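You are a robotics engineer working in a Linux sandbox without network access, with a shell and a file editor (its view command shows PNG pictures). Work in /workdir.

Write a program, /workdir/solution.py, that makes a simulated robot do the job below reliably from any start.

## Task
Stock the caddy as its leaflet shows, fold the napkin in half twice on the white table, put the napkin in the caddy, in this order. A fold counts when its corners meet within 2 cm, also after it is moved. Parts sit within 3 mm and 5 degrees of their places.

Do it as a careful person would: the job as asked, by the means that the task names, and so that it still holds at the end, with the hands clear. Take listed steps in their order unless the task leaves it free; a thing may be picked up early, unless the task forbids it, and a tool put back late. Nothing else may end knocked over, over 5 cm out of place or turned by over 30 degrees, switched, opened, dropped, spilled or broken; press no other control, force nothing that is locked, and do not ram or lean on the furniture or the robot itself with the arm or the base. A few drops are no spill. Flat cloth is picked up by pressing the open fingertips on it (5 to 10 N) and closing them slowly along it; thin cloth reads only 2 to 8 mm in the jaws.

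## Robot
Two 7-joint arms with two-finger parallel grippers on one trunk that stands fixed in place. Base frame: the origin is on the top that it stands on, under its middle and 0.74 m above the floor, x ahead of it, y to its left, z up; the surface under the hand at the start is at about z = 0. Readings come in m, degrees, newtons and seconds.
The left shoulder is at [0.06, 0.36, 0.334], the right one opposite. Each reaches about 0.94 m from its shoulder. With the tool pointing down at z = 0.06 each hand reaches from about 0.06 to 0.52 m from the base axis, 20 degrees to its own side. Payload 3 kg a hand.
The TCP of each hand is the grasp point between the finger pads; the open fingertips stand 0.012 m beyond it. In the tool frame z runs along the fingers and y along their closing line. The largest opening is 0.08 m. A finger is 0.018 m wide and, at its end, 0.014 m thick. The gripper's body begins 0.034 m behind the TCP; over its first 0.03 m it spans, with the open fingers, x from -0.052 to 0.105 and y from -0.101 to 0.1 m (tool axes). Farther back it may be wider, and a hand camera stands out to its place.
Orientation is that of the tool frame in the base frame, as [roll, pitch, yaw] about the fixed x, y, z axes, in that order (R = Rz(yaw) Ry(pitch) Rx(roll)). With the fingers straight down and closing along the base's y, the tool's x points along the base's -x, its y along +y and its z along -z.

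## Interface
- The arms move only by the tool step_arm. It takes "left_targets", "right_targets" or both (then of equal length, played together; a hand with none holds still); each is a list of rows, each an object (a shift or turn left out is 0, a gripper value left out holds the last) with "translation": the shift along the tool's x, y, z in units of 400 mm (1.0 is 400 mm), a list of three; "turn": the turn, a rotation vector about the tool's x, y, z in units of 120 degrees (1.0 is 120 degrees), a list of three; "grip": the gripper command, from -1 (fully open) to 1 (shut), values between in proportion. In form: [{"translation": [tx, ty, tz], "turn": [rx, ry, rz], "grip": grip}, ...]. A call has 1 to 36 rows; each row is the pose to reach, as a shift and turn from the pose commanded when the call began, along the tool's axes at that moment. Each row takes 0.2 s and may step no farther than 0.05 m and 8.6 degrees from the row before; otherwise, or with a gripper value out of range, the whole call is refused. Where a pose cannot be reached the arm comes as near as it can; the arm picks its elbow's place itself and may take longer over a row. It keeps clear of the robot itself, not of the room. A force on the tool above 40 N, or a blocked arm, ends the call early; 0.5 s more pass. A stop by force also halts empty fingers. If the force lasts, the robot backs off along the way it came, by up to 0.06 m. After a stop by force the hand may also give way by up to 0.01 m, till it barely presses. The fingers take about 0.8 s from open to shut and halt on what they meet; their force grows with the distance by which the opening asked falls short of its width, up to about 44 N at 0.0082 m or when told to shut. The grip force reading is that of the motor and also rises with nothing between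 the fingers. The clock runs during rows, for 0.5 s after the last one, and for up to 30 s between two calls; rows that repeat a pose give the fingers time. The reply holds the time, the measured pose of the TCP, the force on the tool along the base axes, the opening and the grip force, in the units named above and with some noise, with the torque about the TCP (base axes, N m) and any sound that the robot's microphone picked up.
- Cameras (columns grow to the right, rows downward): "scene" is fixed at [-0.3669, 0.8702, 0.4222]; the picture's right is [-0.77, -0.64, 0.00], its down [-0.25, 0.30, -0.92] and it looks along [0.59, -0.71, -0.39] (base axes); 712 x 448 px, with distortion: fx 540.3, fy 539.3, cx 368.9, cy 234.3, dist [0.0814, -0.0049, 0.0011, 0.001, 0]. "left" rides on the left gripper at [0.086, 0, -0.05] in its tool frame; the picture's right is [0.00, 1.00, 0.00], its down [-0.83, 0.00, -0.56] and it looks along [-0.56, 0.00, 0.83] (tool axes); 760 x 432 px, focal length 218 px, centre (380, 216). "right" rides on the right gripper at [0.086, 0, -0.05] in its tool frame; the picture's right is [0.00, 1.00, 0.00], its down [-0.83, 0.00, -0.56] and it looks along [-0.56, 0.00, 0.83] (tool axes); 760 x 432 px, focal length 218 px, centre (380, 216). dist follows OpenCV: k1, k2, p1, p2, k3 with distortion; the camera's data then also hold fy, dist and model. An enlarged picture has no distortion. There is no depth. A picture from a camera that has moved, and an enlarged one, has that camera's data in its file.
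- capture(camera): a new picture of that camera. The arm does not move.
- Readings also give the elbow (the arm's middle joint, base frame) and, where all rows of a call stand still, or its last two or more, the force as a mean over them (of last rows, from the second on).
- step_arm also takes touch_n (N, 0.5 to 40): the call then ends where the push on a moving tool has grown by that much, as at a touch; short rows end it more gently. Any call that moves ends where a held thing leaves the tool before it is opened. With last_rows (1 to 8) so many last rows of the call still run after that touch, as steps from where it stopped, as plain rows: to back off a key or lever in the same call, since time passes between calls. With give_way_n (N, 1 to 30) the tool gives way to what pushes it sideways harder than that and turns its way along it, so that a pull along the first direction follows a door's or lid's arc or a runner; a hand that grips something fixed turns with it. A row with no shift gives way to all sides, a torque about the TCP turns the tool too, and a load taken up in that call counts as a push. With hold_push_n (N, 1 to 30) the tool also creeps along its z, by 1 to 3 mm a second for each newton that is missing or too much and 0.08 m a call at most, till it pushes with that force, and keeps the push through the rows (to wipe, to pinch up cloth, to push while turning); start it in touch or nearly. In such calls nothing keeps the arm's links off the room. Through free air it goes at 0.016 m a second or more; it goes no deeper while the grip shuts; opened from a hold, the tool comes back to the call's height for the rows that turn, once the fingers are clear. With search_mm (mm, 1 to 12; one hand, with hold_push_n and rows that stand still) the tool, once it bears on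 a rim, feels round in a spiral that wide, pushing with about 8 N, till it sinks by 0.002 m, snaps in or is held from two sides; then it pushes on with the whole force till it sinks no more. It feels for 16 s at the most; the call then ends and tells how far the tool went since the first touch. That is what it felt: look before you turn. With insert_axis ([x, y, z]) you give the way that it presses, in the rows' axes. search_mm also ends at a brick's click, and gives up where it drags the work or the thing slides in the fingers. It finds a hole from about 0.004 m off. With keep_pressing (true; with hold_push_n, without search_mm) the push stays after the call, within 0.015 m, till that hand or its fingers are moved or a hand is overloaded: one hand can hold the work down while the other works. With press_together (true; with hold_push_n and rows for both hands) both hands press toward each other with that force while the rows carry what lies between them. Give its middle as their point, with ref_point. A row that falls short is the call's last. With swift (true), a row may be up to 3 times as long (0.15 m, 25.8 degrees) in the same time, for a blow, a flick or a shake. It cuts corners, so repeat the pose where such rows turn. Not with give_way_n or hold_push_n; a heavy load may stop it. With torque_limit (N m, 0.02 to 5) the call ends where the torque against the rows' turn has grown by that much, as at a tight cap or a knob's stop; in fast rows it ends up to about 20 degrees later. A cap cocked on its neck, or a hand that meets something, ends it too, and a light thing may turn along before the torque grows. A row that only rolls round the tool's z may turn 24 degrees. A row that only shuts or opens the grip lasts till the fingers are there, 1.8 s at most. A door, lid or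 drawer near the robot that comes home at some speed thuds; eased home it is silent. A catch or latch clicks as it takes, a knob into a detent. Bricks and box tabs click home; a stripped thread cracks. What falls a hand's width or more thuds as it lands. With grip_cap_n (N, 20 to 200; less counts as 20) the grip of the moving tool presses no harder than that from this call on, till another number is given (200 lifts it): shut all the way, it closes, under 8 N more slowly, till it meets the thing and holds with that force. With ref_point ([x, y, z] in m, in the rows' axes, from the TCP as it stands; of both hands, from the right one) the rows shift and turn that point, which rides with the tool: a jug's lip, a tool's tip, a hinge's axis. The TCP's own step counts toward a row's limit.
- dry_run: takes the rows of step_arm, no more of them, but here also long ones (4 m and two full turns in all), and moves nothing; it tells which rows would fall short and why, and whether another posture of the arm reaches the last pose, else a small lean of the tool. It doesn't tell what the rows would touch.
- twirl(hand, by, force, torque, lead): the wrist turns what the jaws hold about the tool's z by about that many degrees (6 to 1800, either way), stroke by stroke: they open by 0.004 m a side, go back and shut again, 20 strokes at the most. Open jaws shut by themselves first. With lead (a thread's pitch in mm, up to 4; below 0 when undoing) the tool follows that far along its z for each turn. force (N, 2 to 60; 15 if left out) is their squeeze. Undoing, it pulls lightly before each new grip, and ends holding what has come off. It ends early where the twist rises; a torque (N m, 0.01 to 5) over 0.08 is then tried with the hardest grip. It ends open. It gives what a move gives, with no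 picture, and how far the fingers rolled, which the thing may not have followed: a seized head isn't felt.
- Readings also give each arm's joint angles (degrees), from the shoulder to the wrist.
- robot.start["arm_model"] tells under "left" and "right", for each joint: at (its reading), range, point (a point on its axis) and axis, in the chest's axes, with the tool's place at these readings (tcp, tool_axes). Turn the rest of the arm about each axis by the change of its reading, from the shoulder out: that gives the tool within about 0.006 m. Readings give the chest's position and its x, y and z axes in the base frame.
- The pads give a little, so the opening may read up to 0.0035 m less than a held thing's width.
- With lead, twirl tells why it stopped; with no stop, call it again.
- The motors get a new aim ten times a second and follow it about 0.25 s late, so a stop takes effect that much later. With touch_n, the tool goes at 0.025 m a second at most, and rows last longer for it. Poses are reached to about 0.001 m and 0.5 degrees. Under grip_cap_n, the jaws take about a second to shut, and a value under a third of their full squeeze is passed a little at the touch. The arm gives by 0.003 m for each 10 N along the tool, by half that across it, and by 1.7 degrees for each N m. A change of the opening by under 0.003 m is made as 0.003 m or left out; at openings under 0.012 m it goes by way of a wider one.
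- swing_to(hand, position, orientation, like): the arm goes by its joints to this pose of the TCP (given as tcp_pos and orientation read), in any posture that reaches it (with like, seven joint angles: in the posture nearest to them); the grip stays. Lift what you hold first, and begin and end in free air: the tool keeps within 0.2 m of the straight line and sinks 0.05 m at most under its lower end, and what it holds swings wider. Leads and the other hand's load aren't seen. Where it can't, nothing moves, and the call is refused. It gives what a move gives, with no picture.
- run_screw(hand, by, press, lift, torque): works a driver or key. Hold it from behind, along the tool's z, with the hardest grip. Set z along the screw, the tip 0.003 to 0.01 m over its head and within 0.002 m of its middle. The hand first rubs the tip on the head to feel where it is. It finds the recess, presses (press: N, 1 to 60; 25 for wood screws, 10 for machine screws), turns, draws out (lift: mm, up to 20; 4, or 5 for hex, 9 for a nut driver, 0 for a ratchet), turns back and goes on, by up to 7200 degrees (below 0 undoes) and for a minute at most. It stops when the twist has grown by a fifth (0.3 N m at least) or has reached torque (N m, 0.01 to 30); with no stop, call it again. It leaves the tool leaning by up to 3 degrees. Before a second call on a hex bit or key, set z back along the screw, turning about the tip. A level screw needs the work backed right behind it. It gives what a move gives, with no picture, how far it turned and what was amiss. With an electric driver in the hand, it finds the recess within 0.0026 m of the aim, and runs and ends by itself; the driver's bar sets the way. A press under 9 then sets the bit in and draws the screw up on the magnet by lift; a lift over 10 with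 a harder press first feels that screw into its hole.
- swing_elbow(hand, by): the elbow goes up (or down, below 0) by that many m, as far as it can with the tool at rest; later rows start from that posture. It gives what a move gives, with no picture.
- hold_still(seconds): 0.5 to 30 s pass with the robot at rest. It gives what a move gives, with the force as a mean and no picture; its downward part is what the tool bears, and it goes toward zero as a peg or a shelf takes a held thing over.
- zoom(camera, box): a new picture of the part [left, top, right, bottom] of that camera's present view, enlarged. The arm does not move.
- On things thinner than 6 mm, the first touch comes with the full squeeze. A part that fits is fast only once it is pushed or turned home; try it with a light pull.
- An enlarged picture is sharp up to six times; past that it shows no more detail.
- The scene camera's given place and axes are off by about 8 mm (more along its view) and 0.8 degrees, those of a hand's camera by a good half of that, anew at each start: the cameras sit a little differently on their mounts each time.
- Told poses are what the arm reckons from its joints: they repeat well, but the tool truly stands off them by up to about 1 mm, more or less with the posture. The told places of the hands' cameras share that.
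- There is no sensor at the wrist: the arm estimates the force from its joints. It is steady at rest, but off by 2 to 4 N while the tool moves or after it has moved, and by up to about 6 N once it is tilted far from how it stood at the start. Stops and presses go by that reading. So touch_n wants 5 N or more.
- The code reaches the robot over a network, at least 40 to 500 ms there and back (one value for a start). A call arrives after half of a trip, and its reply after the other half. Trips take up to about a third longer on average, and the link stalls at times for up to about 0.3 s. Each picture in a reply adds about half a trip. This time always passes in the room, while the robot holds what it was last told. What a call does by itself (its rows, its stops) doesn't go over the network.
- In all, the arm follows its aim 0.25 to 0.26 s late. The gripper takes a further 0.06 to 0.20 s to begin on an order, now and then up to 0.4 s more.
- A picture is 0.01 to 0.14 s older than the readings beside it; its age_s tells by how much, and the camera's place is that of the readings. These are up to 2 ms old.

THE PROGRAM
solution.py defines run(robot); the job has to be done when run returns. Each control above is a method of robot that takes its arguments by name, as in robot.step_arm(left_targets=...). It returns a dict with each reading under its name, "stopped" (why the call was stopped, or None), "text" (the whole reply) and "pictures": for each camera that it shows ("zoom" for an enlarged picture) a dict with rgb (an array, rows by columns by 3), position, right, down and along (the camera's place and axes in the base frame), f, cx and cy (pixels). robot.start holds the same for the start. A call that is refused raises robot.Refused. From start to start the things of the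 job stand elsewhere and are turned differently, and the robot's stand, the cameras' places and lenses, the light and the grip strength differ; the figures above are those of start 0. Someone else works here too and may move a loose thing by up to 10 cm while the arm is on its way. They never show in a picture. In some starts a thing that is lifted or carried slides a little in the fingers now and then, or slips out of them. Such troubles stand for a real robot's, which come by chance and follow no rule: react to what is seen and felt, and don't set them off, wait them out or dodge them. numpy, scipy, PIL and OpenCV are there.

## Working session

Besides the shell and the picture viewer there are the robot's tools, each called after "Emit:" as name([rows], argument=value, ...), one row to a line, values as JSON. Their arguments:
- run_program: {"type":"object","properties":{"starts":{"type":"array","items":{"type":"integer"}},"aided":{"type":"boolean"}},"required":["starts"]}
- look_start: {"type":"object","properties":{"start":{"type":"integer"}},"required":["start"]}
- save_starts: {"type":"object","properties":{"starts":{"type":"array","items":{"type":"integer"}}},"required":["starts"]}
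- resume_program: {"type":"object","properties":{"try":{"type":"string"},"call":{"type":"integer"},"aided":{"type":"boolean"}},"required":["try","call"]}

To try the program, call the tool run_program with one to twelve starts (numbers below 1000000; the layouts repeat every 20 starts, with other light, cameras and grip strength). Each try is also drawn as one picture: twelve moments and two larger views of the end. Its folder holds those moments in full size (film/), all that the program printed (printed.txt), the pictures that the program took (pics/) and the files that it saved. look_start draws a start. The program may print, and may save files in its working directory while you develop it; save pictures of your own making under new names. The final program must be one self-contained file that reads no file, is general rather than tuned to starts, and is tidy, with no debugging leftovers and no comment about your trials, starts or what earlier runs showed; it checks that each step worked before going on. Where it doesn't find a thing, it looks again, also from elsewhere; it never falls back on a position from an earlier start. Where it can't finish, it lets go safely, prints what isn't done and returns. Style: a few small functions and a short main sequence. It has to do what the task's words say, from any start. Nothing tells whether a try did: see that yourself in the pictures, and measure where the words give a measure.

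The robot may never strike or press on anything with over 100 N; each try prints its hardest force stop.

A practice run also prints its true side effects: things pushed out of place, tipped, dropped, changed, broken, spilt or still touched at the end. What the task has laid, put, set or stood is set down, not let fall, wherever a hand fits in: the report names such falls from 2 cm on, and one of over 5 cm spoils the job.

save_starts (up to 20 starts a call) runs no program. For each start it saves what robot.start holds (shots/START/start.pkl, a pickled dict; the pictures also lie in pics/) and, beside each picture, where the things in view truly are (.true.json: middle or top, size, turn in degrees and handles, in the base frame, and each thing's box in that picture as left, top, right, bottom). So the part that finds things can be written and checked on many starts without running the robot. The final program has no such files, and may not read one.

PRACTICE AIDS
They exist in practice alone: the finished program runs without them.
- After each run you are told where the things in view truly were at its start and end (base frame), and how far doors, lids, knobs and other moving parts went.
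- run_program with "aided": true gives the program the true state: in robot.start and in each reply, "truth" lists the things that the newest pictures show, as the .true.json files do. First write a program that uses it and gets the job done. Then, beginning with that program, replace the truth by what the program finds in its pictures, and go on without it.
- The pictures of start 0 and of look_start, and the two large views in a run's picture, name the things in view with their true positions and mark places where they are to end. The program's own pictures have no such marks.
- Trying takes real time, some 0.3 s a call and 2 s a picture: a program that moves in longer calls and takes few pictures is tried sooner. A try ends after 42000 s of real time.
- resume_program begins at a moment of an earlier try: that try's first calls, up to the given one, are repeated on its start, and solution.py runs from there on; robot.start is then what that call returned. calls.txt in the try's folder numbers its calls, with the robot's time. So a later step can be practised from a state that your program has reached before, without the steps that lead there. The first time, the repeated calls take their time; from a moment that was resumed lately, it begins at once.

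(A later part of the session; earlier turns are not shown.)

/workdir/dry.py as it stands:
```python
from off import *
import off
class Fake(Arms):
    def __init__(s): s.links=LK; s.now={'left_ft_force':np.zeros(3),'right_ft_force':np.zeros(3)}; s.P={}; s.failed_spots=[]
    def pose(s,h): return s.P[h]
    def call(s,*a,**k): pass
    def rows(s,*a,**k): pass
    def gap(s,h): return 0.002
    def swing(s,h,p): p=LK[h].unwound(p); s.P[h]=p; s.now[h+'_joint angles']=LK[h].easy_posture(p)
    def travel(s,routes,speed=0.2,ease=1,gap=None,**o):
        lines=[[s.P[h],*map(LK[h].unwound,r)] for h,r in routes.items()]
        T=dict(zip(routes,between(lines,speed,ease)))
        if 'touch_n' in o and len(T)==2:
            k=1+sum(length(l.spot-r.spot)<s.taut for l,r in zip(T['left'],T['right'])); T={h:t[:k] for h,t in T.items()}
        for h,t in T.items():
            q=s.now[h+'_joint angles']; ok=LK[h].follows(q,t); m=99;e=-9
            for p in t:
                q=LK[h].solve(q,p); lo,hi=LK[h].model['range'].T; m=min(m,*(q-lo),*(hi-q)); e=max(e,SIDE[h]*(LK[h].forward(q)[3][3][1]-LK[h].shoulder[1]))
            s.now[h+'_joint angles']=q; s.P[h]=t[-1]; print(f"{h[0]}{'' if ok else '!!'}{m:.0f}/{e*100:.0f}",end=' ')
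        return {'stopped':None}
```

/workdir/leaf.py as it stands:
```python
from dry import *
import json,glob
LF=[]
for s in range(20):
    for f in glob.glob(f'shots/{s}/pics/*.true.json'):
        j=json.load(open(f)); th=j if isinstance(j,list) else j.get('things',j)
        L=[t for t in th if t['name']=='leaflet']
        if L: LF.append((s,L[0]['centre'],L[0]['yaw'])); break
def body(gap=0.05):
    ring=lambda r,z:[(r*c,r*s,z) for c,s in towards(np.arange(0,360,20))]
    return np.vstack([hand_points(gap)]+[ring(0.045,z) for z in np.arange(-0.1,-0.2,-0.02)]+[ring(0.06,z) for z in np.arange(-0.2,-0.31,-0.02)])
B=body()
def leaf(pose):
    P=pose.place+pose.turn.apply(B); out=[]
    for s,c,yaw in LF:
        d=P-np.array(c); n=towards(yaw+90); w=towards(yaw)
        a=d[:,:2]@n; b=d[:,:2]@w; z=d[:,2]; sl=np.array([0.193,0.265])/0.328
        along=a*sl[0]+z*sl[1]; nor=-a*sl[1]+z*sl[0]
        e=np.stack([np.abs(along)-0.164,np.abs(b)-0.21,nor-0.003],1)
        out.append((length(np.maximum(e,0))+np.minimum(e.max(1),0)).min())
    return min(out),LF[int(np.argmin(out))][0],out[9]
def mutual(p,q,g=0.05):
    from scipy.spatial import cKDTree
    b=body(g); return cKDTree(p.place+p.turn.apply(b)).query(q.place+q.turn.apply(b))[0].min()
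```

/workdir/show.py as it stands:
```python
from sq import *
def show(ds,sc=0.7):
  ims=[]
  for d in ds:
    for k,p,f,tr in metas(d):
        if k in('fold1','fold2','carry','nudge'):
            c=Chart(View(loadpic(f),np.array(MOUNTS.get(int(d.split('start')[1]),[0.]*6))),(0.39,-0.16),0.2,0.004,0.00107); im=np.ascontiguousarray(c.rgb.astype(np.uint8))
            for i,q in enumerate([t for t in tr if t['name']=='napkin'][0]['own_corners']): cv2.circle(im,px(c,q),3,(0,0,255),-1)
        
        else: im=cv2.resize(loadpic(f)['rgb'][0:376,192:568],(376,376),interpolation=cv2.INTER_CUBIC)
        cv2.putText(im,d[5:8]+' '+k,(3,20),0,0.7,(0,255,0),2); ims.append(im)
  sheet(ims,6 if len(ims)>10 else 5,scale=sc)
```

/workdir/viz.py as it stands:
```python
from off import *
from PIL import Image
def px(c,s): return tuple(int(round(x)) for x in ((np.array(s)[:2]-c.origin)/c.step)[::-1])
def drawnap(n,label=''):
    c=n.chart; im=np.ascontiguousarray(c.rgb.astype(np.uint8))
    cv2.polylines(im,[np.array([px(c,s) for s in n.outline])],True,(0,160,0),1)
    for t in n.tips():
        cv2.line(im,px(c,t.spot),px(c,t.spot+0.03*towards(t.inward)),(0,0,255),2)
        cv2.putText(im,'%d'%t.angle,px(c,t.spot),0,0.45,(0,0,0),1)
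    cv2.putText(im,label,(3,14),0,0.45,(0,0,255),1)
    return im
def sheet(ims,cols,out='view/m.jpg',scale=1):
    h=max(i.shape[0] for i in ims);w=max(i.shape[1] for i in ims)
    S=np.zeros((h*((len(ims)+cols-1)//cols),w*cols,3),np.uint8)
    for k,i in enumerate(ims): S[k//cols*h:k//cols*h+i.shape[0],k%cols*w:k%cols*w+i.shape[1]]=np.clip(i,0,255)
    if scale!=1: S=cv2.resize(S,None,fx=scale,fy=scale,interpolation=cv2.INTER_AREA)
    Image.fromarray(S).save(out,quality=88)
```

```bash
cd /workdir && cat src/20_sight.py src/30_parts.py src/35_partsight.py src/40_stock.py
```

```text
# ---------------------------------------------------------------- sight

EYE = np.array([0.086, 0.0, -0.05])
EYE_AXES = np.array([[0.0, 1.0, 0.0], [-0.827, 0.0, -0.562], [-0.562, 0.0, 0.827]])
FOCAL, FRAME = 218, np.array([760, 432])


class View:
    """A hand camera's picture. The mount is the camera's shift and turn from its told pose, in its own axes."""

    def __init__(self, picture, mount):
        self.rgb = np.asarray(picture["rgb"], np.float32)
        self.white = np.median(self.rgb[self.rgb[..., 2] >= np.percentile(self.rgb[..., 2], 85)], 0)
        self.told = np.array(picture["position"]), np.array([picture[key] for key in ("right", "down", "along")])
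        self.focal, self.centre = picture["f"], np.array([picture["cx"], picture["cy"]])
        self.remount(mount)

    def remount(self, mount):
        place, axes = self.told
        self.place = place + mount[:3] @ axes
        self.axes = Rotation.from_rotvec(mount[3:]).as_matrix() @ axes

    def pixels(self, points):
        seen = (points - self.place) @ self.axes.T
        return seen[..., :2] / np.maximum(seen[..., 2:], 1e-3) * self.focal + self.centre

    def spots(self, pixels, z):
        """Where the rays through these pixels meet a level plane."""
        rays = (pixels - self.centre) / self.focal @ self.axes[:2] + self.axes[2]
        return self.place[:2] + rays[..., :2] * ((z - self.place[2]) / rays[..., 2])[..., None]


class Chart:
    """A level plane of a view redrawn from straight above, rows along x and columns along y."""

    def __init__(self, view, middle, reach, z, step=0.001):
        self.origin, self.step = np.asarray(middle) - reach, step
        count = int(2 * reach / step) + 1
        self.grid = self.origin + step * np.dstack(np.indices((count, count)))
        pixels = view.pixels(np.dstack([self.grid, np.full((count, count), z)]))
        self.rgb = cv2.remap(view.rgb, pixels.astype(np.float32), None, cv2.INTER_LINEAR)
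        self.logs = np.log((cv2.GaussianBlur(self.rgb, (0, 0), 1) + 6) / (view.white + 6))

    @property
    def shades(self):
        """Red over green, green over blue and brightness, as logarithms that are zero for white."""
        return np.dstack([-np.diff(self.logs), self.logs[..., 1]])

    def outline(self, mask):
        contours, _ = cv2.findContours(mask.astype(np.uint8), cv2.RETR_EXTERNAL, cv2.CHAIN_APPROX_NONE)
        return self.origin + self.step * max(contours, key=cv2.contourArea)[:, 0, ::-1]

    def read(self, layer, spots):
        cells = np.clip(np.round((spots - self.origin) / self.step).astype(int), 0, len(layer) - 1)
        return layer[cells[..., 0], cells[..., 1]]


def disc(radius):
    return cv2.getStructuringElement(cv2.MORPH_ELLIPSE, (2 * radius + 1,) * 2)


def opened(mask, radius):
    return cv2.morphologyEx(mask.astype(np.uint8), cv2.MORPH_OPEN, disc(radius))


def closed(mask, radius):
    return cv2.morphologyEx(mask.astype(np.uint8), cv2.MORPH_CLOSE, disc(radius))


def look(arms, middle, reach, z):
    """The right hand's picture of a level disc, enlarged as far as that allows."""
    pose = arms.pose("right")
    rim = np.array([at(middle + reach * way, z) for way in towards(np.arange(0, 360, 15))])
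    seen = (pose.turn.inv().apply(rim - pose.place) - EYE) @ EYE_AXES.T
    pixels = np.clip(seen[:, :2] / np.maximum(seen[:, 2:], 0.01) * FOCAL + FRAME / 2, 0, FRAME).round()
    reply = arms.call("zoom", camera="right", box=[int(edge) for edge in (*pixels.min(0), *pixels.max(0))])
    return View(reply["pictures"]["zoom"], arms.mount)


# ---------------------------------------------------------------- the caddy and its parts

CADDY_SIZE, CADDY_TOP = np.array([0.304, 0.24]), 0.022
TRAY_SIZE, TRAY_MIDDLE, TRAY_FLOOR = np.array([0.228, 0.228]), np.array([-0.029, 0.0]), 0.006
HOLES = np.array([(0.12, 0.0864), (0.12, 0.0288), (0.12, -0.0288), (0.12, -0.0864)])

# A mark is what a thing is known by: level circles at a height above its foot, and the shade at their centre.
Mark = namedtuple("Mark", "height radii shade")
HOLE_MARKS = [Mark(0.016, (radius, radius + 0.0016), None) for radius in (0.0182, 0.0182, 0.0202, 0.0232)]
WHITE, GREY, BLACK = (0, 0, -0.4), (0.22, 0.5, -1.6), (0.15, 0.15, -2.2)
RED, AMBER, YELLOW = (1.08, 0.7, -1.8), (0.61, 1.45, -1.8), (0.29, 1.6, -0.9)

# In the leaflet's order. The seat is the height of the foot once the part is in its place.
Part = namedtuple("Part", "name radius height grip_height grip_width hole seat mark")
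PARTS = [
    Part("salt shaker", 0.0175, 0.068, 0.046, 0.035, 0, TRAY_FLOOR, Mark(0.068, (0.0115, 0.0132), WHITE)),
    Part("pepper shaker", 0.0175, 0.068, 0.046, 0.035, 1, TRAY_FLOOR, Mark(0.068, (0.0115, 0.0132), GREY)),
    Part("sauce bottle", 0.0195, 0.115, 0.106, 0.017, 2, TRAY_FLOOR, Mark(0.115, (0.007, 0.0085), RED)),
    Part("honey pot", 0.0225, 0.05, 0.048, 0.045, 3, TRAY_FLOOR, Mark(0.05, (0.0185, 0.0227), AMBER)),
    Part("honey pot lid", 0.0225, 0.029, 0.028, 0.016, 3, 0.05, Mark(0.01, (0.0227,), YELLOW)),
    Part("salt cap", 0.017, 0.015, 0.016, 0.034, 0, 0.064, Mark(0.0135, (0.017,), WHITE)),
    Part("pepper cap", 0.017, 0.015, 0.016, 0.034, 1, 0.064, Mark(0.0135, (0.017,), WHITE)),
    Part("sauce cap", 0.012, 0.018, 0.016, 0.024, 2, 0.106, Mark(0.018, (0.0115,), BLACK)),
]


class Caddy(namedtuple("Caddy", "x y angle")):
    """Its own first axis points from the tray to the row of holes."""

    @property
    def axes(self):
        return towards(np.array([self.angle, self.angle + 90]))

    @property
    def corners(self):
        return self.spot(np.array([(1, 1), (1, -1), (-1, -1), (-1, 1)]) * CADDY_SIZE / 2)

    def spot(self, own=(0.0, 0.0)):
        return self[:2] + np.asarray(own) @ self.axes

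    def beyond(self, spots, size=CADDY_SIZE, middle=(0.0, 0.0)):
        return (np.abs((spots - self.spot(middle)) @ self.axes.T) - size / 2).max(-1)

    def seat(self, part):
        return at(self.spot(HOLES[part.hole]), part.seat)

    def uppermost(self, hole, placed):
        """The mark and the foot of whatever shows on top at a hole."""
        stack = [(part.mark, self.seat(part)) for part in placed if part.hole == hole]
        return stack[-1] if stack else (HOLE_MARKS[hole], at(self.spot(HOLES[hole]), TRAY_FLOOR))


def ring_scores(chart, radii):
    """For each cell, how much of the circles round it shows as an edge; 1 is all of them."""
    slopes = np.gradient(chart.logs, axis=0) + 1j * np.gradient(chart.logs, axis=1)
    edges = (slopes ** 2).sum(-1)
    edges /= cv2.dilate(np.abs(edges), disc(2)) + 4e-4
    reach = int(max(radii) / chart.step) + 3
    around = np.arange(-reach, reach + 1)[:, None] + 1j * np.arange(-reach, reach + 1)
    weights = sum(np.exp(-(np.abs(around) - radius / chart.step) ** 2 / 0.8) for radius in radii)
    kernel = weights / weights.sum() * np.exp(2j * np.angle(around))
    return cv2.filter2D(edges.real, -1, kernel.real) + cv2.filter2D(edges.imag, -1, kernel.imag)


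def pinpoint(view, mark, foot, reach):
    """The exact foot of a thing that stands within reach of the given one, and how clearly it shows."""
    chart = Chart(view, foot[:2], reach + max(mark.radii) + 0.003, foot[2] + mark.height, 0.0004)
    scores = ring_scores(chart, mark.radii) * (length(chart.grid - foot[:2]) < reach)
    peak = chart.grid[np.unravel_index(scores.argmax(), scores.shape)]
    weights = np.maximum(scores - 0.8 * scores.max(), 1e-9) * (length(chart.grid - peak) < 0.001)
    return at(np.average(chart.grid.reshape(-1, 2), 0, weights.ravel()), foot[2]), scores.max()


def search(views, mark, foot, reach, taken):
    """The rough foot of a thing that at least two views agree on, away from the spots already taken."""
    layers = []
    for view in views:
        chart = Chart(view, foot[:2], reach + 0.03, foot[2] + mark.height)
        likeness = np.exp(-length((cv2.blur(chart.shades, (7, 7)) - mark.shade) / (0.3, 0.6, 1.2)) ** 2)
        layers.append(cv2.dilate(ring_scores(chart, mark.radii) * likeness, disc(8)))
    scores = cv2.blur(np.sort(layers, 0)[-3:-1].mean(0), (7, 7)) * (length(chart.grid - foot[:2]) < reach)
    for other in taken:
        scores[length(chart.grid - other[:2]) < 0.026] = 0
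    print('     search %.2f'%scores.max(),end='') #DEBUG
    best = chart.grid[np.unravel_index(scores.argmax(), scores.shape)]
    print('/%.2f'%scores[length(chart.grid-best)>0.026].max(),end='') #DEBUG
    return at(best, foot[2]) if scores.max() > 0.11 else None


def rough_caddy(view):
    """The wooden rectangle of the right size, turned so that its holes lie on the side away from the robot."""
    chart = Chart(view, view.place[:2], 0.45, CADDY_TOP, 0.0015)
    wood = closed(opened((chart.shades[..., :2] > (0.15, 0.3)).all(-1), 2), 3)
    patches, count = ndimage.label(opened(ndimage.binary_fill_holes(wood), 18))
    for patch in range(1, count + 1):
        middle, size, angle = cv2.minAreaRect(np.float32(chart.outline(patches == patch)))
        if np.abs(sorted(size, reverse=True) - CADDY_SIZE).max() < 0.03:
            holes = cv2.dilate(ring_scores(chart, (0.0185, 0.0205, 0.0235)), disc(8))
            ways = [Caddy(*middle, wrapped(angle + 90 * (size[0] < size[1]) + turn)) for turn in (0, 180)]
            return max(ways, key=lambda caddy: chart.read(holes, caddy.spot(HOLES)).sum())
    return None


def align(views, marks, feet, mount):
    """Finds how the camera sits on its mount and where the things stand, so that all views agree."""
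    heights = feet[:, 2] + [mark.height for mark in marks]
    for reach in (0.015, 0.004):
        found = [[pinpoint(view, mark, foot, reach) for mark, foot in zip(marks, feet)] for view in views]
        pixels = [view.pixels(np.c_[[foot[:2] for foot, _ in row], heights]) for view, row in zip(views, found)]
        weights = np.clip(np.array([[score for _, score in row] for row in found]) / 0.2 - 1, 0.01, 1)[..., None]

        def misses(guess):
            spots = guess[6:].reshape(-1, 2)
            for view in views:
                view.remount(guess[:6])
            seen = np.array([view.spots(row, heights) for view, row in zip(views, pixels)])
            row_length = length(spots[0] - spots[3]) - length(HOLES[0] - HOLES[3])
            return np.r_[(weights * (seen - spots)).ravel(), row_length, 0.05 * guess[:6]]

        guess = least_squares(misses, np.r_[mount, feet[:, :2].ravel()], loss="soft_l1", f_scale=0.0003).x
        misses(guess)
        mount, feet = guess[:6], np.c_[guess[6:].reshape(-1, 2), feet[:, 2]]
    return mount, feet


def find_caddy(arms):
    for y in (-0.42, -0.2, -0.5):
        arms.move("right", Pose(0.46, y, 0.3, 0, 30))
        caddy = rough_caddy(View(arms.call("capture", camera="right")["pictures"]["right"], arms.mount))
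        if caddy:
            return caddy
    raise Trouble("the caddy is not in sight")


def survey(arms, placed, loose):
    """Turns the wrist above the caddy and gives the caddy's pose and the feet of the loose parts."""
    caddy = find_caddy(arms)
    spot, views = caddy.spot((0.015, 0)), []
    for height, reach, turns in ((0.21, 0.19, (120, 30, -60, -150)), (0.26, 0.3, (-110, -20, 70, 150))):
        for turn in turns:
            arms.move("right", Pose(*spot, height, arms.links["right"].middle_yaw(spot) + turn))
            views.append(look(arms, caddy.spot(), reach, CADDY_TOP))
        marks, feet = map(list, zip(*(caddy.uppermost(hole, placed) for hole in range(4))))
        for part in loose:
            foot = search(views, part.mark, at(caddy.spot(), TRAY_FLOOR), reach + 0.03, feet)
            if foot is None and part == PARTS[len(placed)]:
                foot = search(views, part.mark, caddy.seat(part), 0.012, [])
            if foot is None:
                break
            marks.append(part.mark)
            feet.append(foot if caddy.beyond(foot[:2]) < 0 else at(foot, 0))
        else:
            arms.mount, feet = align(views, marks, np.array(feet), arms.mount)
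            caddy = Caddy(*feet[:4, :2].mean(0), heading(feet[0] - feet[3]) - 90)
            return Caddy(*caddy.spot(-HOLES.mean(0)), caddy.angle), dict(zip(loose, feet[4:]))
    raise Trouble(f"the {part.name} is nowhere to be seen standing")


# ---------------------------------------------------------------- stocking

OVER_PARTS = 0.16


def hand_points(gap):
    """Points that fill the fingers, the gripper's body, its camera and the wrist, in the tool's axes."""
    boxes = [((-0.009, 0.009), (gap / 2, gap / 2 + 0.014), (-0.01, 0.012)),
             ((-0.01, 0.01), (gap / 2, gap / 2 + 0.03), (-0.034, -0.015)),
             ((-0.03, 0.03), (0, 0.101), (-0.1, -0.034)),
             ((-0.055, -0.03), (0, 0.016), (-0.08, -0.045)),
             ((0.075, 0.11), (0, 0.016), (-0.08, -0.045)),
             ((0.03, 0.11), (0, 0.016), (-0.1, -0.07)),
             ((-0.05, 0.05), (0, 0.05), (-0.28, -0.27))]
    half = np.array([point for box in boxes
                     for point in product(*(np.linspace(*span, int(np.ptp(span) / 0.012) + 2) for span in box))])
    return np.vstack([half, half * (1, -1, 1)])


def clearance(pose, hand, caddy, standing):
    """The hand's room from the caddy and the parts. On the outer side it has to keep close over the caddy."""
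    points = pose.place + pose.turn.apply(hand)
    spots, heights = points[:, :2], points[:, 2]
    frame = np.max([caddy.beyond(spots), -caddy.beyond(spots, TRAY_SIZE, TRAY_MIDDLE), heights - CADDY_TOP], 0)
    room = [frame.min(), spots[:, 1].min() - caddy.corners[:, 1].min() + 0.045]
    for part, foot in standing.items():
        away, over = length(spots - foot[:2]), heights - foot[2]
        room += [np.maximum(away - part.radius, over - 0.65 * part.height).min(),
                 np.maximum(away - max(part.mark.radii) - 0.002, over - part.height).min()]
    return min(room)


def carrying_route(part, pick, put, standing):
    """From the grasp to above the place, no higher than it takes to pass over what stands near the way."""
    way = np.linspace(pick.spot, put.spot, 20)
    level = max(pick.z + 0.06, put.z + 0.045)
    for other, foot in standing.items():
        near = length(way - foot[:2]).min() < other.radius + part.radius + 0.015
        level = max(level, foot[2] + other.height + (part.grip_height + 0.015 if near else 0.005))
    bend = pick.shifted(0.15 * (put.spot - pick.spot)) if pick.tilt else pick
    lookout = put.z + (0.075 if part.seat == TRAY_FLOOR else 0.1)
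    return [pick.shifted(up=0.025), bend.height(level), put.height(max(level, lookout))]


def plan_transfer(links, part, source, caddy, standing):
    """The roomiest and most upright way of holding the hand in which the arm can make the whole transfer."""
    hand = hand_points(part.grip_width + 0.014)
    options = []
    for tilt in (0, 5, 15, 25, 32):
        ends = [{yaw: links.unwound(Pose(*foot, yaw, tilt).shifted(up=part.grip_height)) for yaw in range(0, 360, 5)}
                for foot in (source, caddy.seat(part))]
        rooms = [{yaw: clearance(pose, hand, caddy, standing) for yaw, pose in end.items()} for end in ends]
        for yaw, spin in product(ends[0], range(-150, 181, 30)):
            pick, put = ends[0][yaw], ends[1][(yaw + spin) % 360]
            room = min(rooms[0][yaw], rooms[1][(yaw + spin) % 360], 0.01)
            strain = sum(abs(pose.yaw - heading(pose.spot - links.shoulder)) for pose in (pick, put))
            if room > 0:
                options.append((tilt + abs(spin) + strain / 20 - 3000 * room, pick, put))
    hopeless = set()
    for _, pick, put in sorted(options):
        if pick not in hopeless:
            route = [pick, *carrying_route(part, pick, put, standing), put]
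            if links.follows(links.easy_posture(put), between([route[::-1]])[0], 2.5):
                return pick, put
            hopeless.add(pick)
    raise Trouble(f"there is no safe way to move the {part.name}")


def sighted(arms, mark, foot):
    """How far off its expected place a thing under the hand stands."""
    view = look(arms, foot[:2], 0.045, foot[2] + mark.height)
    found, score = pinpoint(view, mark, foot, 0.005)
    print('     sighted',np.round(1000*(found-foot)[:2],1),'%.2f/%.2f'%(score,pinpoint(view, mark, foot, 0.025)[1])) #DEBUG
    if score < max(0.17, 0.65 * pinpoint(view, mark, foot, 0.025)[1]):
        raise Trouble("something is not where it should stand")
    return (found - foot)[:2]


def holds(arms, part):
    return abs(arms.gap("right") - part.grip_width + 0.001) < 0.004


def take(arms, part, foot, pick, route):
    halfway = route[-1].shifted((pick.spot - route[-1].spot) / 2)
    arms.move("right", arms.pose("right").height(OVER_PARTS), halfway.height(OVER_PARTS), route[1],
              gap=part.grip_width + 0.014)
    pick = pick.shifted(sighted(arms, part.mark, foot))
    arms.settle("right", pick.height(foot[2] + part.height + 0.022))
    if arms.move("right", pick, speed=0.025, touch_n=8)["stopped"] and arms.pose("right").z > pick.z + 0.003:
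        raise Trouble(f"the fingers met something beside the {part.name}")
    arms.settle("right", pick)
    arms.grip(["right"], [0])
    if not holds(arms, part):
        raise Trouble(f"the {part.name} is not between the fingers")
    arms.move("right", *route[:2], route[2])


def lower_into_place(arms, part, put):
    """Lowers the part by touch. Where it meets a rim, it is lifted off and tried close by."""
    depth = (CADDY_TOP if part.seat == TRAY_FLOOR else TRAY_FLOOR + PARTS[part.hole].height) - part.seat
    ways = towards(put.yaw + np.array([0, 180, 90, 270, 45, 225, 135, 315]))
    for offset in [(0, 0), *(0.002 * ways[:4]), *(0.004 * ways)]:
        over = put.shifted(offset, depth + 0.01)
        arms.settle("right", arms.pose("right").height(over.z), over, speed=0.1)
        arms.move("right", put.shifted(offset, -0.005), speed=0.015, touch_n=6)
        print('     lowered',np.round(1000*np.array(offset),1),round(1000*(arms.pose('right').z-put.z),1)) #DEBUG
        if not holds(arms, part):
            raise Trouble(f"the {part.name} slipped out")
        if arms.pose("right").z < put.z + 0.55 * depth:
            return
    raise Trouble(f"the {part.name} does not go into its place")


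def place(arms, part, caddy, placed, put):
    if not holds(arms, part):
        raise Trouble(f"the {part.name} slipped out")
    offset = sighted(arms, *caddy.uppermost(part.hole, placed))
    lower_into_place(arms, part, put.shifted(offset))
    if part.name.endswith("cap"):
        reply = arms.grip(["right"], [0] * 8, hold_push_n=28, insert_axis=put.turn.inv().apply(-UP).tolist())
        if "snap" not in reply["text"] and arms.pose("right").z > put.z + 0.0005:
            raise Trouble(f"the {part.name} did not click")
    arms.grip(["right"], [part.grip_width + 0.012])
    arms.move("right", arms.pose("right").shifted(up=0.07))
    sighted(arms, part.mark, caddy.seat(part) + at(offset, 0))


def stock_caddy(arms):
    caddy, feet = survey(arms, [], PARTS)
    for count, part in enumerate(PARTS):
        placed, waiting = PARTS[:count], PARTS[count + 1:]
        in_hand = False
        for tries_left in range(3, -1, -1):
            print(part.name,arms.now['time_s']) #DEBUG
            try:
                if in_hand:
                    put = put.shifted(caddy.seat(part)[:2] - put.spot)
                    arms.move("right", put.height(arms.pose("right").z))
                else:
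                    twin = min((other for other in feet if other.mark == part.mark and other not in placed),
                               key=lambda other: length(feet[other] - caddy.seat(part)))
                    feet[part], feet[twin] = feet[twin], feet[part]
                    standing = {other: feet[other] for other in waiting}
                    standing |= {other: caddy.seat(other) for other in placed if other.hole != part.hole}
                    pick, put = plan_transfer(arms.links["right"], part, feet[part], caddy, standing)
                    take(arms, part, feet[part], pick, carrying_route(part, pick, put, standing))
                place(arms, part, caddy, placed, put)
                break
            except Trouble as trouble:
                if not tries_left:
                    raise
                in_hand = holds(arms, part)
                arms.move("right", arms.pose("right").height(0.2))
                caddy, feet = survey(arms, placed, waiting if in_hand else [part, *waiting])
    return caddy
```

```bash
cd /workdir; cat exp/v_fold2.py; cat ev.sh rs.sh sub.py
```

```text
import os
def main(a):
    global CAP,DRY
    CAP=1000; DRY=True; a.mount=np.array(MOUNTS[1]); print(time.strftime('%H:%M:%S'))
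    KIND[0]='fold1'; n=see_napkin(a); q=shape(n,(0.14,0.182),(0.29,0.36),0.03); cz(a,'start')
    off=0
    fold_second(a,q+off*BENCH_AXES[1])
    KIND[0]='fold2'; n=see_napkin(a); gaps(corners(a),'2'); cz(a,'end'); shape(n,(0.13,0.2),(0.13,0.2),0.03)
#!/bin/bash
for d in runs/$1*; do echo -n "== ${d#*start} "; grep -E -v "^[. ]*$|^   T |real|${NO:-XXXX}" $d/printed.txt | sed -E "s/ +/ /g; s/[{}']//g; s/ pinch //; s/left/L/; s/right/R/; s/, /,/g; s/True/T/g; s/False/F/g; s/\(run,[0-9]+\),//; s/TROUBLE the/!/; s/ fingers did not catch the cloth/ miss/; s/ hand cannot pinch the napkin where it lies/ reach/; s/; the commanded.*//" | cut -c1-200 | tr '\n' ';' | cut -c1-${X:-700}; echo; done
#!/bin/bash
date; for d in runs/$1*; do echo $d; grep -E -v "^[. ]*$|^   T " $d/printed.txt | cut -c1-250; done; rm -f view/m.jpg; python3 -c "
from show import *
show(sorted(glob.glob('runs/$1*')),${2:-0.62})"
def sub(f,a,b):
    s=open(f).read(); assert s.count(a)==1,(f,a,s.count(a)); open(f,'w').write(s.replace(a,b))
def subf(f,name,new):
    import re
    s=open(f).read(); a=s.index('def '+name+'('); m=re.search(r'\n\n\n(?=\S)',s[a:]); b=a+m.start() if m else len(s)
    open(f,'w').write(s[:a]+new.strip('\n')+(s[b:] if m else '\n'))
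```

```bash
cd /workdir && cat exp/v.py; cat runs/048*/printed.txt | grep -v '^[. ]*$' | cut -c1-200 | head -50; python3 - <<'E'
import pickle,glob
L=pickle.load(open(glob.glob('runs/046*')[0]+'/log.pkl','rb'))
print([t for t in L[-1][2]['truth'] if t['name']=='napkin'])
E
```

```text
def lay(a,p):
    c=np.array(truth(a,'napkin')[0]['own_corners']); u=np.round(1000*(c[:,:2]-p.spot)@towards(p.yaw+90)).astype(int)
    return f"top {u[0]},{u[1]} bot {u[3]},{u[2]} h{round(1000*truth(a,'napkin')[0]['top_z'])}"
def stroke(a,p,widths,push):
    a.move('left',p.height(SKIM+abs(p.tilt)/10000))
    g=[widths[0]]*5
    for w in widths[1:]: g+=[*np.linspace(g[-1],w,int(abs(g[-1]-w)/0.0036)+2)[1:]]
    r=a.grip(['left'],g,hold_push_n=push,insert_axis=p.turn.inv().apply(-UP).tolist())
    if r['stopped']: print('   stop',r['stopped'][:60],a.gap('left'))
def main(a):
    global CAP,DRY
    CAP=1000; a.call('capture',camera='right'); a.swing('right',ASIDE['right'])
    for k,(kind,off) in enumerate([('pre',0),('scrub',0),('pre',0.003),('pre',-0.003),('scrub',0.003),('pre',0)]):
        c=np.array(truth(a,'napkin')[0]['own_corners'])[:,:2]
        b=heading(c[1]+c[2]-c[0]-c[3])-90; al,lf=towards(b+np.array([0,90]))
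        if not k: ref=bench(0.061,-0.02)
        p=Pose(*(ref+((c.mean(0)-ref)@lf+off)*lf),0.035,b,33)
        if not k: a.swing('left',p.height(0.13))
        a.move('left',p,gap=0.08 if kind=='pre' else 0.052); s=[lay(a,p)]
        if kind=='pre':
            stroke(a,p,(0.08,0.048,0.07),8); s.append(lay(a,p))
            a.grip(['left'],[0.07,0.07,0.044],rises=0.009)
            stroke(a,p,(0.044,0.013),12)
        else: stroke(a,p,(0.052,0.022,0.05,0.013),14)
        s.append(lay(a,p)); g=a.gap('left')
        a.grip(['left'],[g,g,g/2,0],rises=0.005); shut(a,['left']); s.append(lay(a,p))
        shot(a,'p%d'%k,'left')
        q=a.pose('left'); a.move('left',q.shifted(up=0.025)); s.append(lay(a,p)); a.move('left',q.shifted(up=0.003))
        a.grip(['left'],[0.02])
        stroke(a,p,(0.02,0.08),8); a.move('left',p); 
        print(kind,off,' | '.join(s))
    a.move('left',p.height(0.12)); shot(a,'end','left'); cz(a,'end')
   pinch ('left', [61, -20], 40, 33, 0.0024, 24) 192
   T p0 [[98, -165], [97, 113], [91, 124], [91, -162]] z [1 3 1 1] open 0.47 top 0.02
pre 0 top -169,160 bot -160,169 h17 | top -162,151 bot -154,159 h18 | top -147,131 bot -145,142 h18 | top -146,133 bot -143,143 h20 | top -143,133 bot -140,144 h43
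   stop stopped in row 33 (left hand): the held thing left the tool; 0.0117
   reshut [('left', 0.0027, 3.5)]
   pinch ('left', [62, -20], 39, 33, 0.0024, 24) 221
   T p1 [[108, -150], [98, 119], [98, 129], [99, -153]] z [1 3 1 1] open 0.47 top 0.029
scrub 0 top -159,152 bot -153,159 h16 | top -142,138 bot -136,147 h26 | top -132,136 bot -136,147 h29 | top -129,128 bot -134,146 h52
   reshut [('left', 0.0042, 7.5)]
   reshut [('left', 0.0039, 8.8)]
   reshut [('left', 0.0033, 5.4)]
   pinch ('left', [61, -11], 41, 33, 0.003, 6) 267
   T p2 [[111, -156], [109, 95], [104, 131], [106, -149]] z [2 2 1 1] open 0.46 top 0.031
pre 0.003 top -163,145 bot -156,162 h16 | top -159,141 bot -151,156 h23 | top -148,120 bot -140,138 h22 | top -146,105 bot -140,141 h31 | top -141,98 bot -136,136 h54
   pinch ('left', [61, -19], 42, 33, 0.0027, 24) 294
   T p3 [[124, -145], [117, 104], [116, 122], [117, -142]] z [2 4 1 1] open 0.46 top 0.026
pre -0.003 top -158,147 bot -151,174 h19 | top -151,140 bot -145,164 h19 | top -137,124 bot -131,147 h24 | top -128,121 bot -125,139 h26 | top -122,121 bot -119,139 h44
   stop stopped in row 33 (left hand): the held thing left the tool; 0.0111
   pinch ('left', [61, -6], 42, 33, 0.0021, 24) 320
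   T p4 [[120, -151], [113, 127], [110, 148], [121, -136]] z [1 4 1 1] open 0.48 top 0.026
scrub 0.003 top -163,140 bot -146,157 h19 | top -150,129 bot -134,150 h28 | top -149,130 bot -133,151 h26 | top -142,123 bot -130,148 h51
   stop stopped in row 14 (left hand): the held thing left the tool; 0.0117
   reshut [('left', 0.0024, 3.1)]
   reshut [('left', 0.0024, 3.4)]
   reshut [('left', 0.0027, 3.6)]
   pinch ('left', [61, -3], 43, 33, 0.0024, 7) 371
   T p5 [[123, -145], [117, 127], [115, 150], [123, -133]] z [1 4 1 1] open 0.48 top 0.027
pre 0 top -160,141 bot -146,166 h20 | top -155,137 bot -140,160 h22 | top -145,125 bot -132,147 h25 | top -147,126 bot -134,149 h27 | top -142,122 bot -130,147 h52
   T end [[115, -159], [111, 148], [107, 171], [116, -146]] z [1 4 1 1] open 0.5 top 0.018
   end [[115,-159],[111,148],[107,171],[116,-146]] [1 4 1 1] 0.018
real 2702.5466170310974 10:16:55
[{'name': 'napkin', 'centre': [0.425, -0.175, 0.006], 'corners': [[0.306, -0.158, 0.011], [0.407, -0.287, 0.014], [0.534, -0.2, 0.011], [0.428, -0.056, 0.001]], 'top_z': 0.033, 'own_corners': [[0.453, -0.081, 0.001], [0.443, -0.069, 0.004], [0.428, -0.056, 0.001], [0.426, -0.07, 0.001]], 'lies_open': 0.27}]
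```

```bash
cd /workdir && cat chk.py | head -60; cat cones.py; cat sq.py
```

```text
from leaf import *
cad=Caddy(0.357,-0.52,0); ST={p:cad.seat(p) for p in PARTS}
class Chk(Fake):
    lo=[9,9]
    def travel(s,routes,speed=0.2,ease=1,gap=None,**o):
        if not routes: return
        if 'touch_n' not in o:
          for h,t in zip(routes,between([[s.P[h],*map(LK[h].unwound,r)] for h,r in routes.items()],speed,ease)):
            for p in t: s.lo=[min(s.lo[0],leaf(p)[0]),min(s.lo[1],clearance(p,hand_points(0.04),cad,ST))]
        return Fake.travel(s,routes,speed,ease,gap,**o)
    def grip(s,hands,gaps,shifts=0.0,rises=0.0,**o):
        mv=list(zip(np.broadcast_to(shifts,(len(gaps),2)),np.broadcast_to(rises,len(gaps))))
        s.now['stopped']=None; s.now['time_s']=0
        return s.travel({h:[s.P[h].shifted(*m) for m in mv] for h in hands})
    def rep(s,tag=''): print('=>',tag,'leaf %.3f caddy %.3f'%tuple(s.lo),s.P['left'].place,s.P['right'].place); s.lo=[9,9]
from sq import *
def cones():
    out=[]
    for d in sorted(glob.glob('runs/0*')):
        if int(d[5:8]) not in (21,34,35,38,39,40) and int(d[5:8])<49: continue
        try: L=pickle.load(open(d+'/log.pkl','rb')); M=pickle.load(open(d+'/meta.pkl','rb'))
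        except Exception: continue
        ms=[(a[0],)+b for a,b in zip(M,metas(d)) if b[0]!='survey' and 'zoom' in b[2]]
        mt=np.array(MOUNTS.get(int(d.split('start')[1]),[0]*6),float)
        for j,(n,k,p,f,tr) in enumerate(ms):
            now=L[n-1][2]
            if now['left_finger_gap']<0.013 and now['left_tcp_pos'][2]<0.13 and now['left_tcp_pos'][1]>0.08:
                try: nap=Napkin(Chart(View(loadpic(f),mt),BENCH,0.3,0.002))
                except Trouble: continue
                taut=[length(np.array(l[2]['left_tcp_pos'])-l[2]['right_tcp_pos']) for l in L[n:ms[j+1][0] if j+1<len(ms) else None] if l[1].get('touch_n')==7]
                A=None
                if taut and j+1<len(ms):
                    try: A=Napkin(Chart(View(loadpic(ms[j+1][3]),mt),BENCH,0.3,0.002)).area/CLOTH**2
                    except Trouble: pass
                out.append(dict(d=d[5:],nap=nap,held=np.array(now['left_tcp_pos'][:2]),gap=now['left_finger_gap'],tr=tr,taut=taut[:1],A=A))
    return out
from viz import *
def seq(d,kinds=None,sel=slice(None),reach=0.3,step=0.002,mid=(0.38,-0.135)):
    ims=[]
    for k,p,f,tr in [m for m in metas(d) if m[0]!='survey' and (kinds is None or m[0] in kinds)][sel]:
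        v=View(loadpic(f),np.zeros(6)); c=Chart(v,mid,reach,0.002,step)
        im=np.ascontiguousarray(c.rgb.astype(np.uint8))
        for t in [t for t in tr or [] if t['name']=='napkin']:
            for i,q in enumerate(t['own_corners']):
                cv2.circle(im,px(c,q),3,(0,0,255),1); cv2.putText(im,str(i),px(c,q),0,0.45,(0,0,255),1)
        cv2.putText(im,d.split('_')[-1]+' '+f.split('/')[-1][:3]+' '+k,(3,12),0,0.4,(0,255,0),1); ims.append(im)
    return ims
def drawg(im,c,g,col):
    if g is None: return
    a,b=towards(g.yaw+90)*0.03,towards(g.yaw+180)*0.025
    cv2.line(im,px(c,g.spot-a),px(c,g.spot+a),col,5); cv2.line(im,px(c,g.spot),px(c,g.spot+b),col,2)
def napof(d,i,s=None):
    k,p,f,tr=[m for m in metas(d) if m[0]!='survey'][i]
    return Napkin(Chart(View(loadpic(f),np.array(MOUNTS.get(int(d.split('start')[1]),[0]*6),float)),BENCH,0.3,0.002))
def pinches(d):
    L=pickle.load(open(d+'/log.pkl','rb')); out=[]
    for i,(n,kw,now) in enumerate(L):
        if n=='step_arm' and kw.get('hold_push_n')==8:
            b=L[i-1][2]
            for h in SIDE:
                if h+'_targets' in kw:
                    yaw=(Rotation.from_euler('xyz',b[h+'_orientation'],degrees=True)*FLIP).as_euler('xyz',degrees=True)[2]
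                    out.append((i,h,Pose(*b[h+'_tcp_pos'],yaw),now[h+'_finger_gap']))
    return out
def story(d,kinds=('spread','fold1','fold2','carry'),reach=0.28,step=0.002,mid=(0.36,-0.135)):
    M=[m for m in pickle.load(open(d+'/meta.pkl','rb'))]; ms=[(a[0],)+b for a,b in zip(M,metas(d)) if b[0] in kinds]; P=pinches(d); ims=[]
    for j,(n,k,p,f,tr) in enumerate(ms):
        c=Chart(View(loadpic(f),np.array(MOUNTS.get(int(d.split('start')[1]),[0]*6),float)),mid,reach,0.002,step)
        im=np.ascontiguousarray(c.rgb.astype(np.uint8)); nx=ms[j+1][0] if j+1<len(ms) else 1e9
        for i,h,g,gap in P:
            if n<=i<nx:
                a=towards(g.yaw+90)*0.03; cv2.line(im,px(c,g.spot-a),px(c,g.spot+a),(0,200,0) if gap>0.0011 else (0,0,0),3)
        for t in [t for t in tr or [] if t['name']=='napkin']:
            for i,q in enumerate(t['own_corners']):
                cv2.circle(im,px(c,q),3,(0,0,255),-1); cv2.putText(im,str(i),px(c,q),0,0.55,(0,0,255),2)
        cv2.putText(im,d.split('start')[-1]+' '+k,(3,16),0,0.6,(0,0,0),2); ims.append(im)
    return ims
```

```bash
cd /workdir; cat leaf.py | head -50; grep -n "class Fake" -A32 *.py | cut -d- -f3- | cut -c1-220 | head -60
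```

```text
from dry import *
import json,glob
LF=[]
for s in range(20):
    for f in glob.glob(f'shots/{s}/pics/*.true.json'):
        j=json.load(open(f)); th=j if isinstance(j,list) else j.get('things',j)
        L=[t for t in th if t['name']=='leaflet']
        if L: LF.append((s,L[0]['centre'],L[0]['yaw'])); break
def body(gap=0.05):
    ring=lambda r,z:[(r*c,r*s,z) for c,s in towards(np.arange(0,360,20))]
    return np.vstack([hand_points(gap)]+[ring(0.045,z) for z in np.arange(-0.1,-0.2,-0.02)]+[ring(0.06,z) for z in np.arange(-0.2,-0.31,-0.02)])
B=body()
def leaf(pose):
    P=pose.place+pose.turn.apply(B); out=[]
    for s,c,yaw in LF:
        d=P-np.array(c); n=towards(yaw+90); w=towards(yaw)
        a=d[:,:2]@n; b=d[:,:2]@w; z=d[:,2]; sl=np.array([0.193,0.265])/0.328
        along=a*sl[0]+z*sl[1]; nor=-a*sl[1]+z*sl[0]
        e=np.stack([np.abs(along)-0.164,np.abs(b)-0.21,nor-0.003],1)
        out.append((length(np.maximum(e,0))+np.minimum(e.max(1),0)).min())
    return min(out),LF[int(np.argmin(out))][0],out[9]
def mutual(p,q,g=0.05):
    from scipy.spatial import cKDTree
    b=body(g); return cKDTree(p.place+p.turn.apply(b)).query(q.place+q.turn.apply(b))[0].min()
dry.py:3:class Fake(Arms):
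    def __init__(s): s.links=LK; s.now={'left_ft_force':np.zeros(3),'right_ft_force':np.zeros(3)}; s.P={}; s.failed_spots=[]
    def pose(s,h): return s.P[h]
    def call(s,*a,**k): pass
    def rows(s,*a,**k): pass
    def gap(s,h): return 0.002
    def swing(s,h,p): p=LK[h].unwound(p); s.P[h]=p; s.now[h+'_joint angles']=LK[h].easy_posture(p)
    def travel(s,routes,speed=0.2,ease=1,gap=None,**o):
        lines=[[s.P[h],*map(LK[h].unwound,r)] for h,r in routes.items()]
        T=dict(zip(routes,between(lines,speed,ease)))
        if 'touch_n' in o and len(T)==2:
            k=1+sum(length(l.spot-r.spot)<s.taut for l,r in zip(T['left'],T['right'])); T={h:t[:k] for h,t in T.items()}
        for h,t in T.items():
            q=s.now[h+'_joint angles']; ok=LK[h].follows(q,t); m=99;e=-9
            for p in t:
                q=LK[h].solve(q,p); lo,hi=LK[h].model['range'].T; m=min(m,*(q-lo),*(hi-q)); e=max(e,SIDE[h]*(LK[h].forward(q)[3][3][1]-LK[h].shoulder[1]))
            s.now[h+'_joint angles']=q; s.P[h]=t[-1]; print(f"{h[0]}{'' if ok else '!!'}{m:.0f}/{e*100:.0f}",end=' ')
        return {'stopped':None}
```

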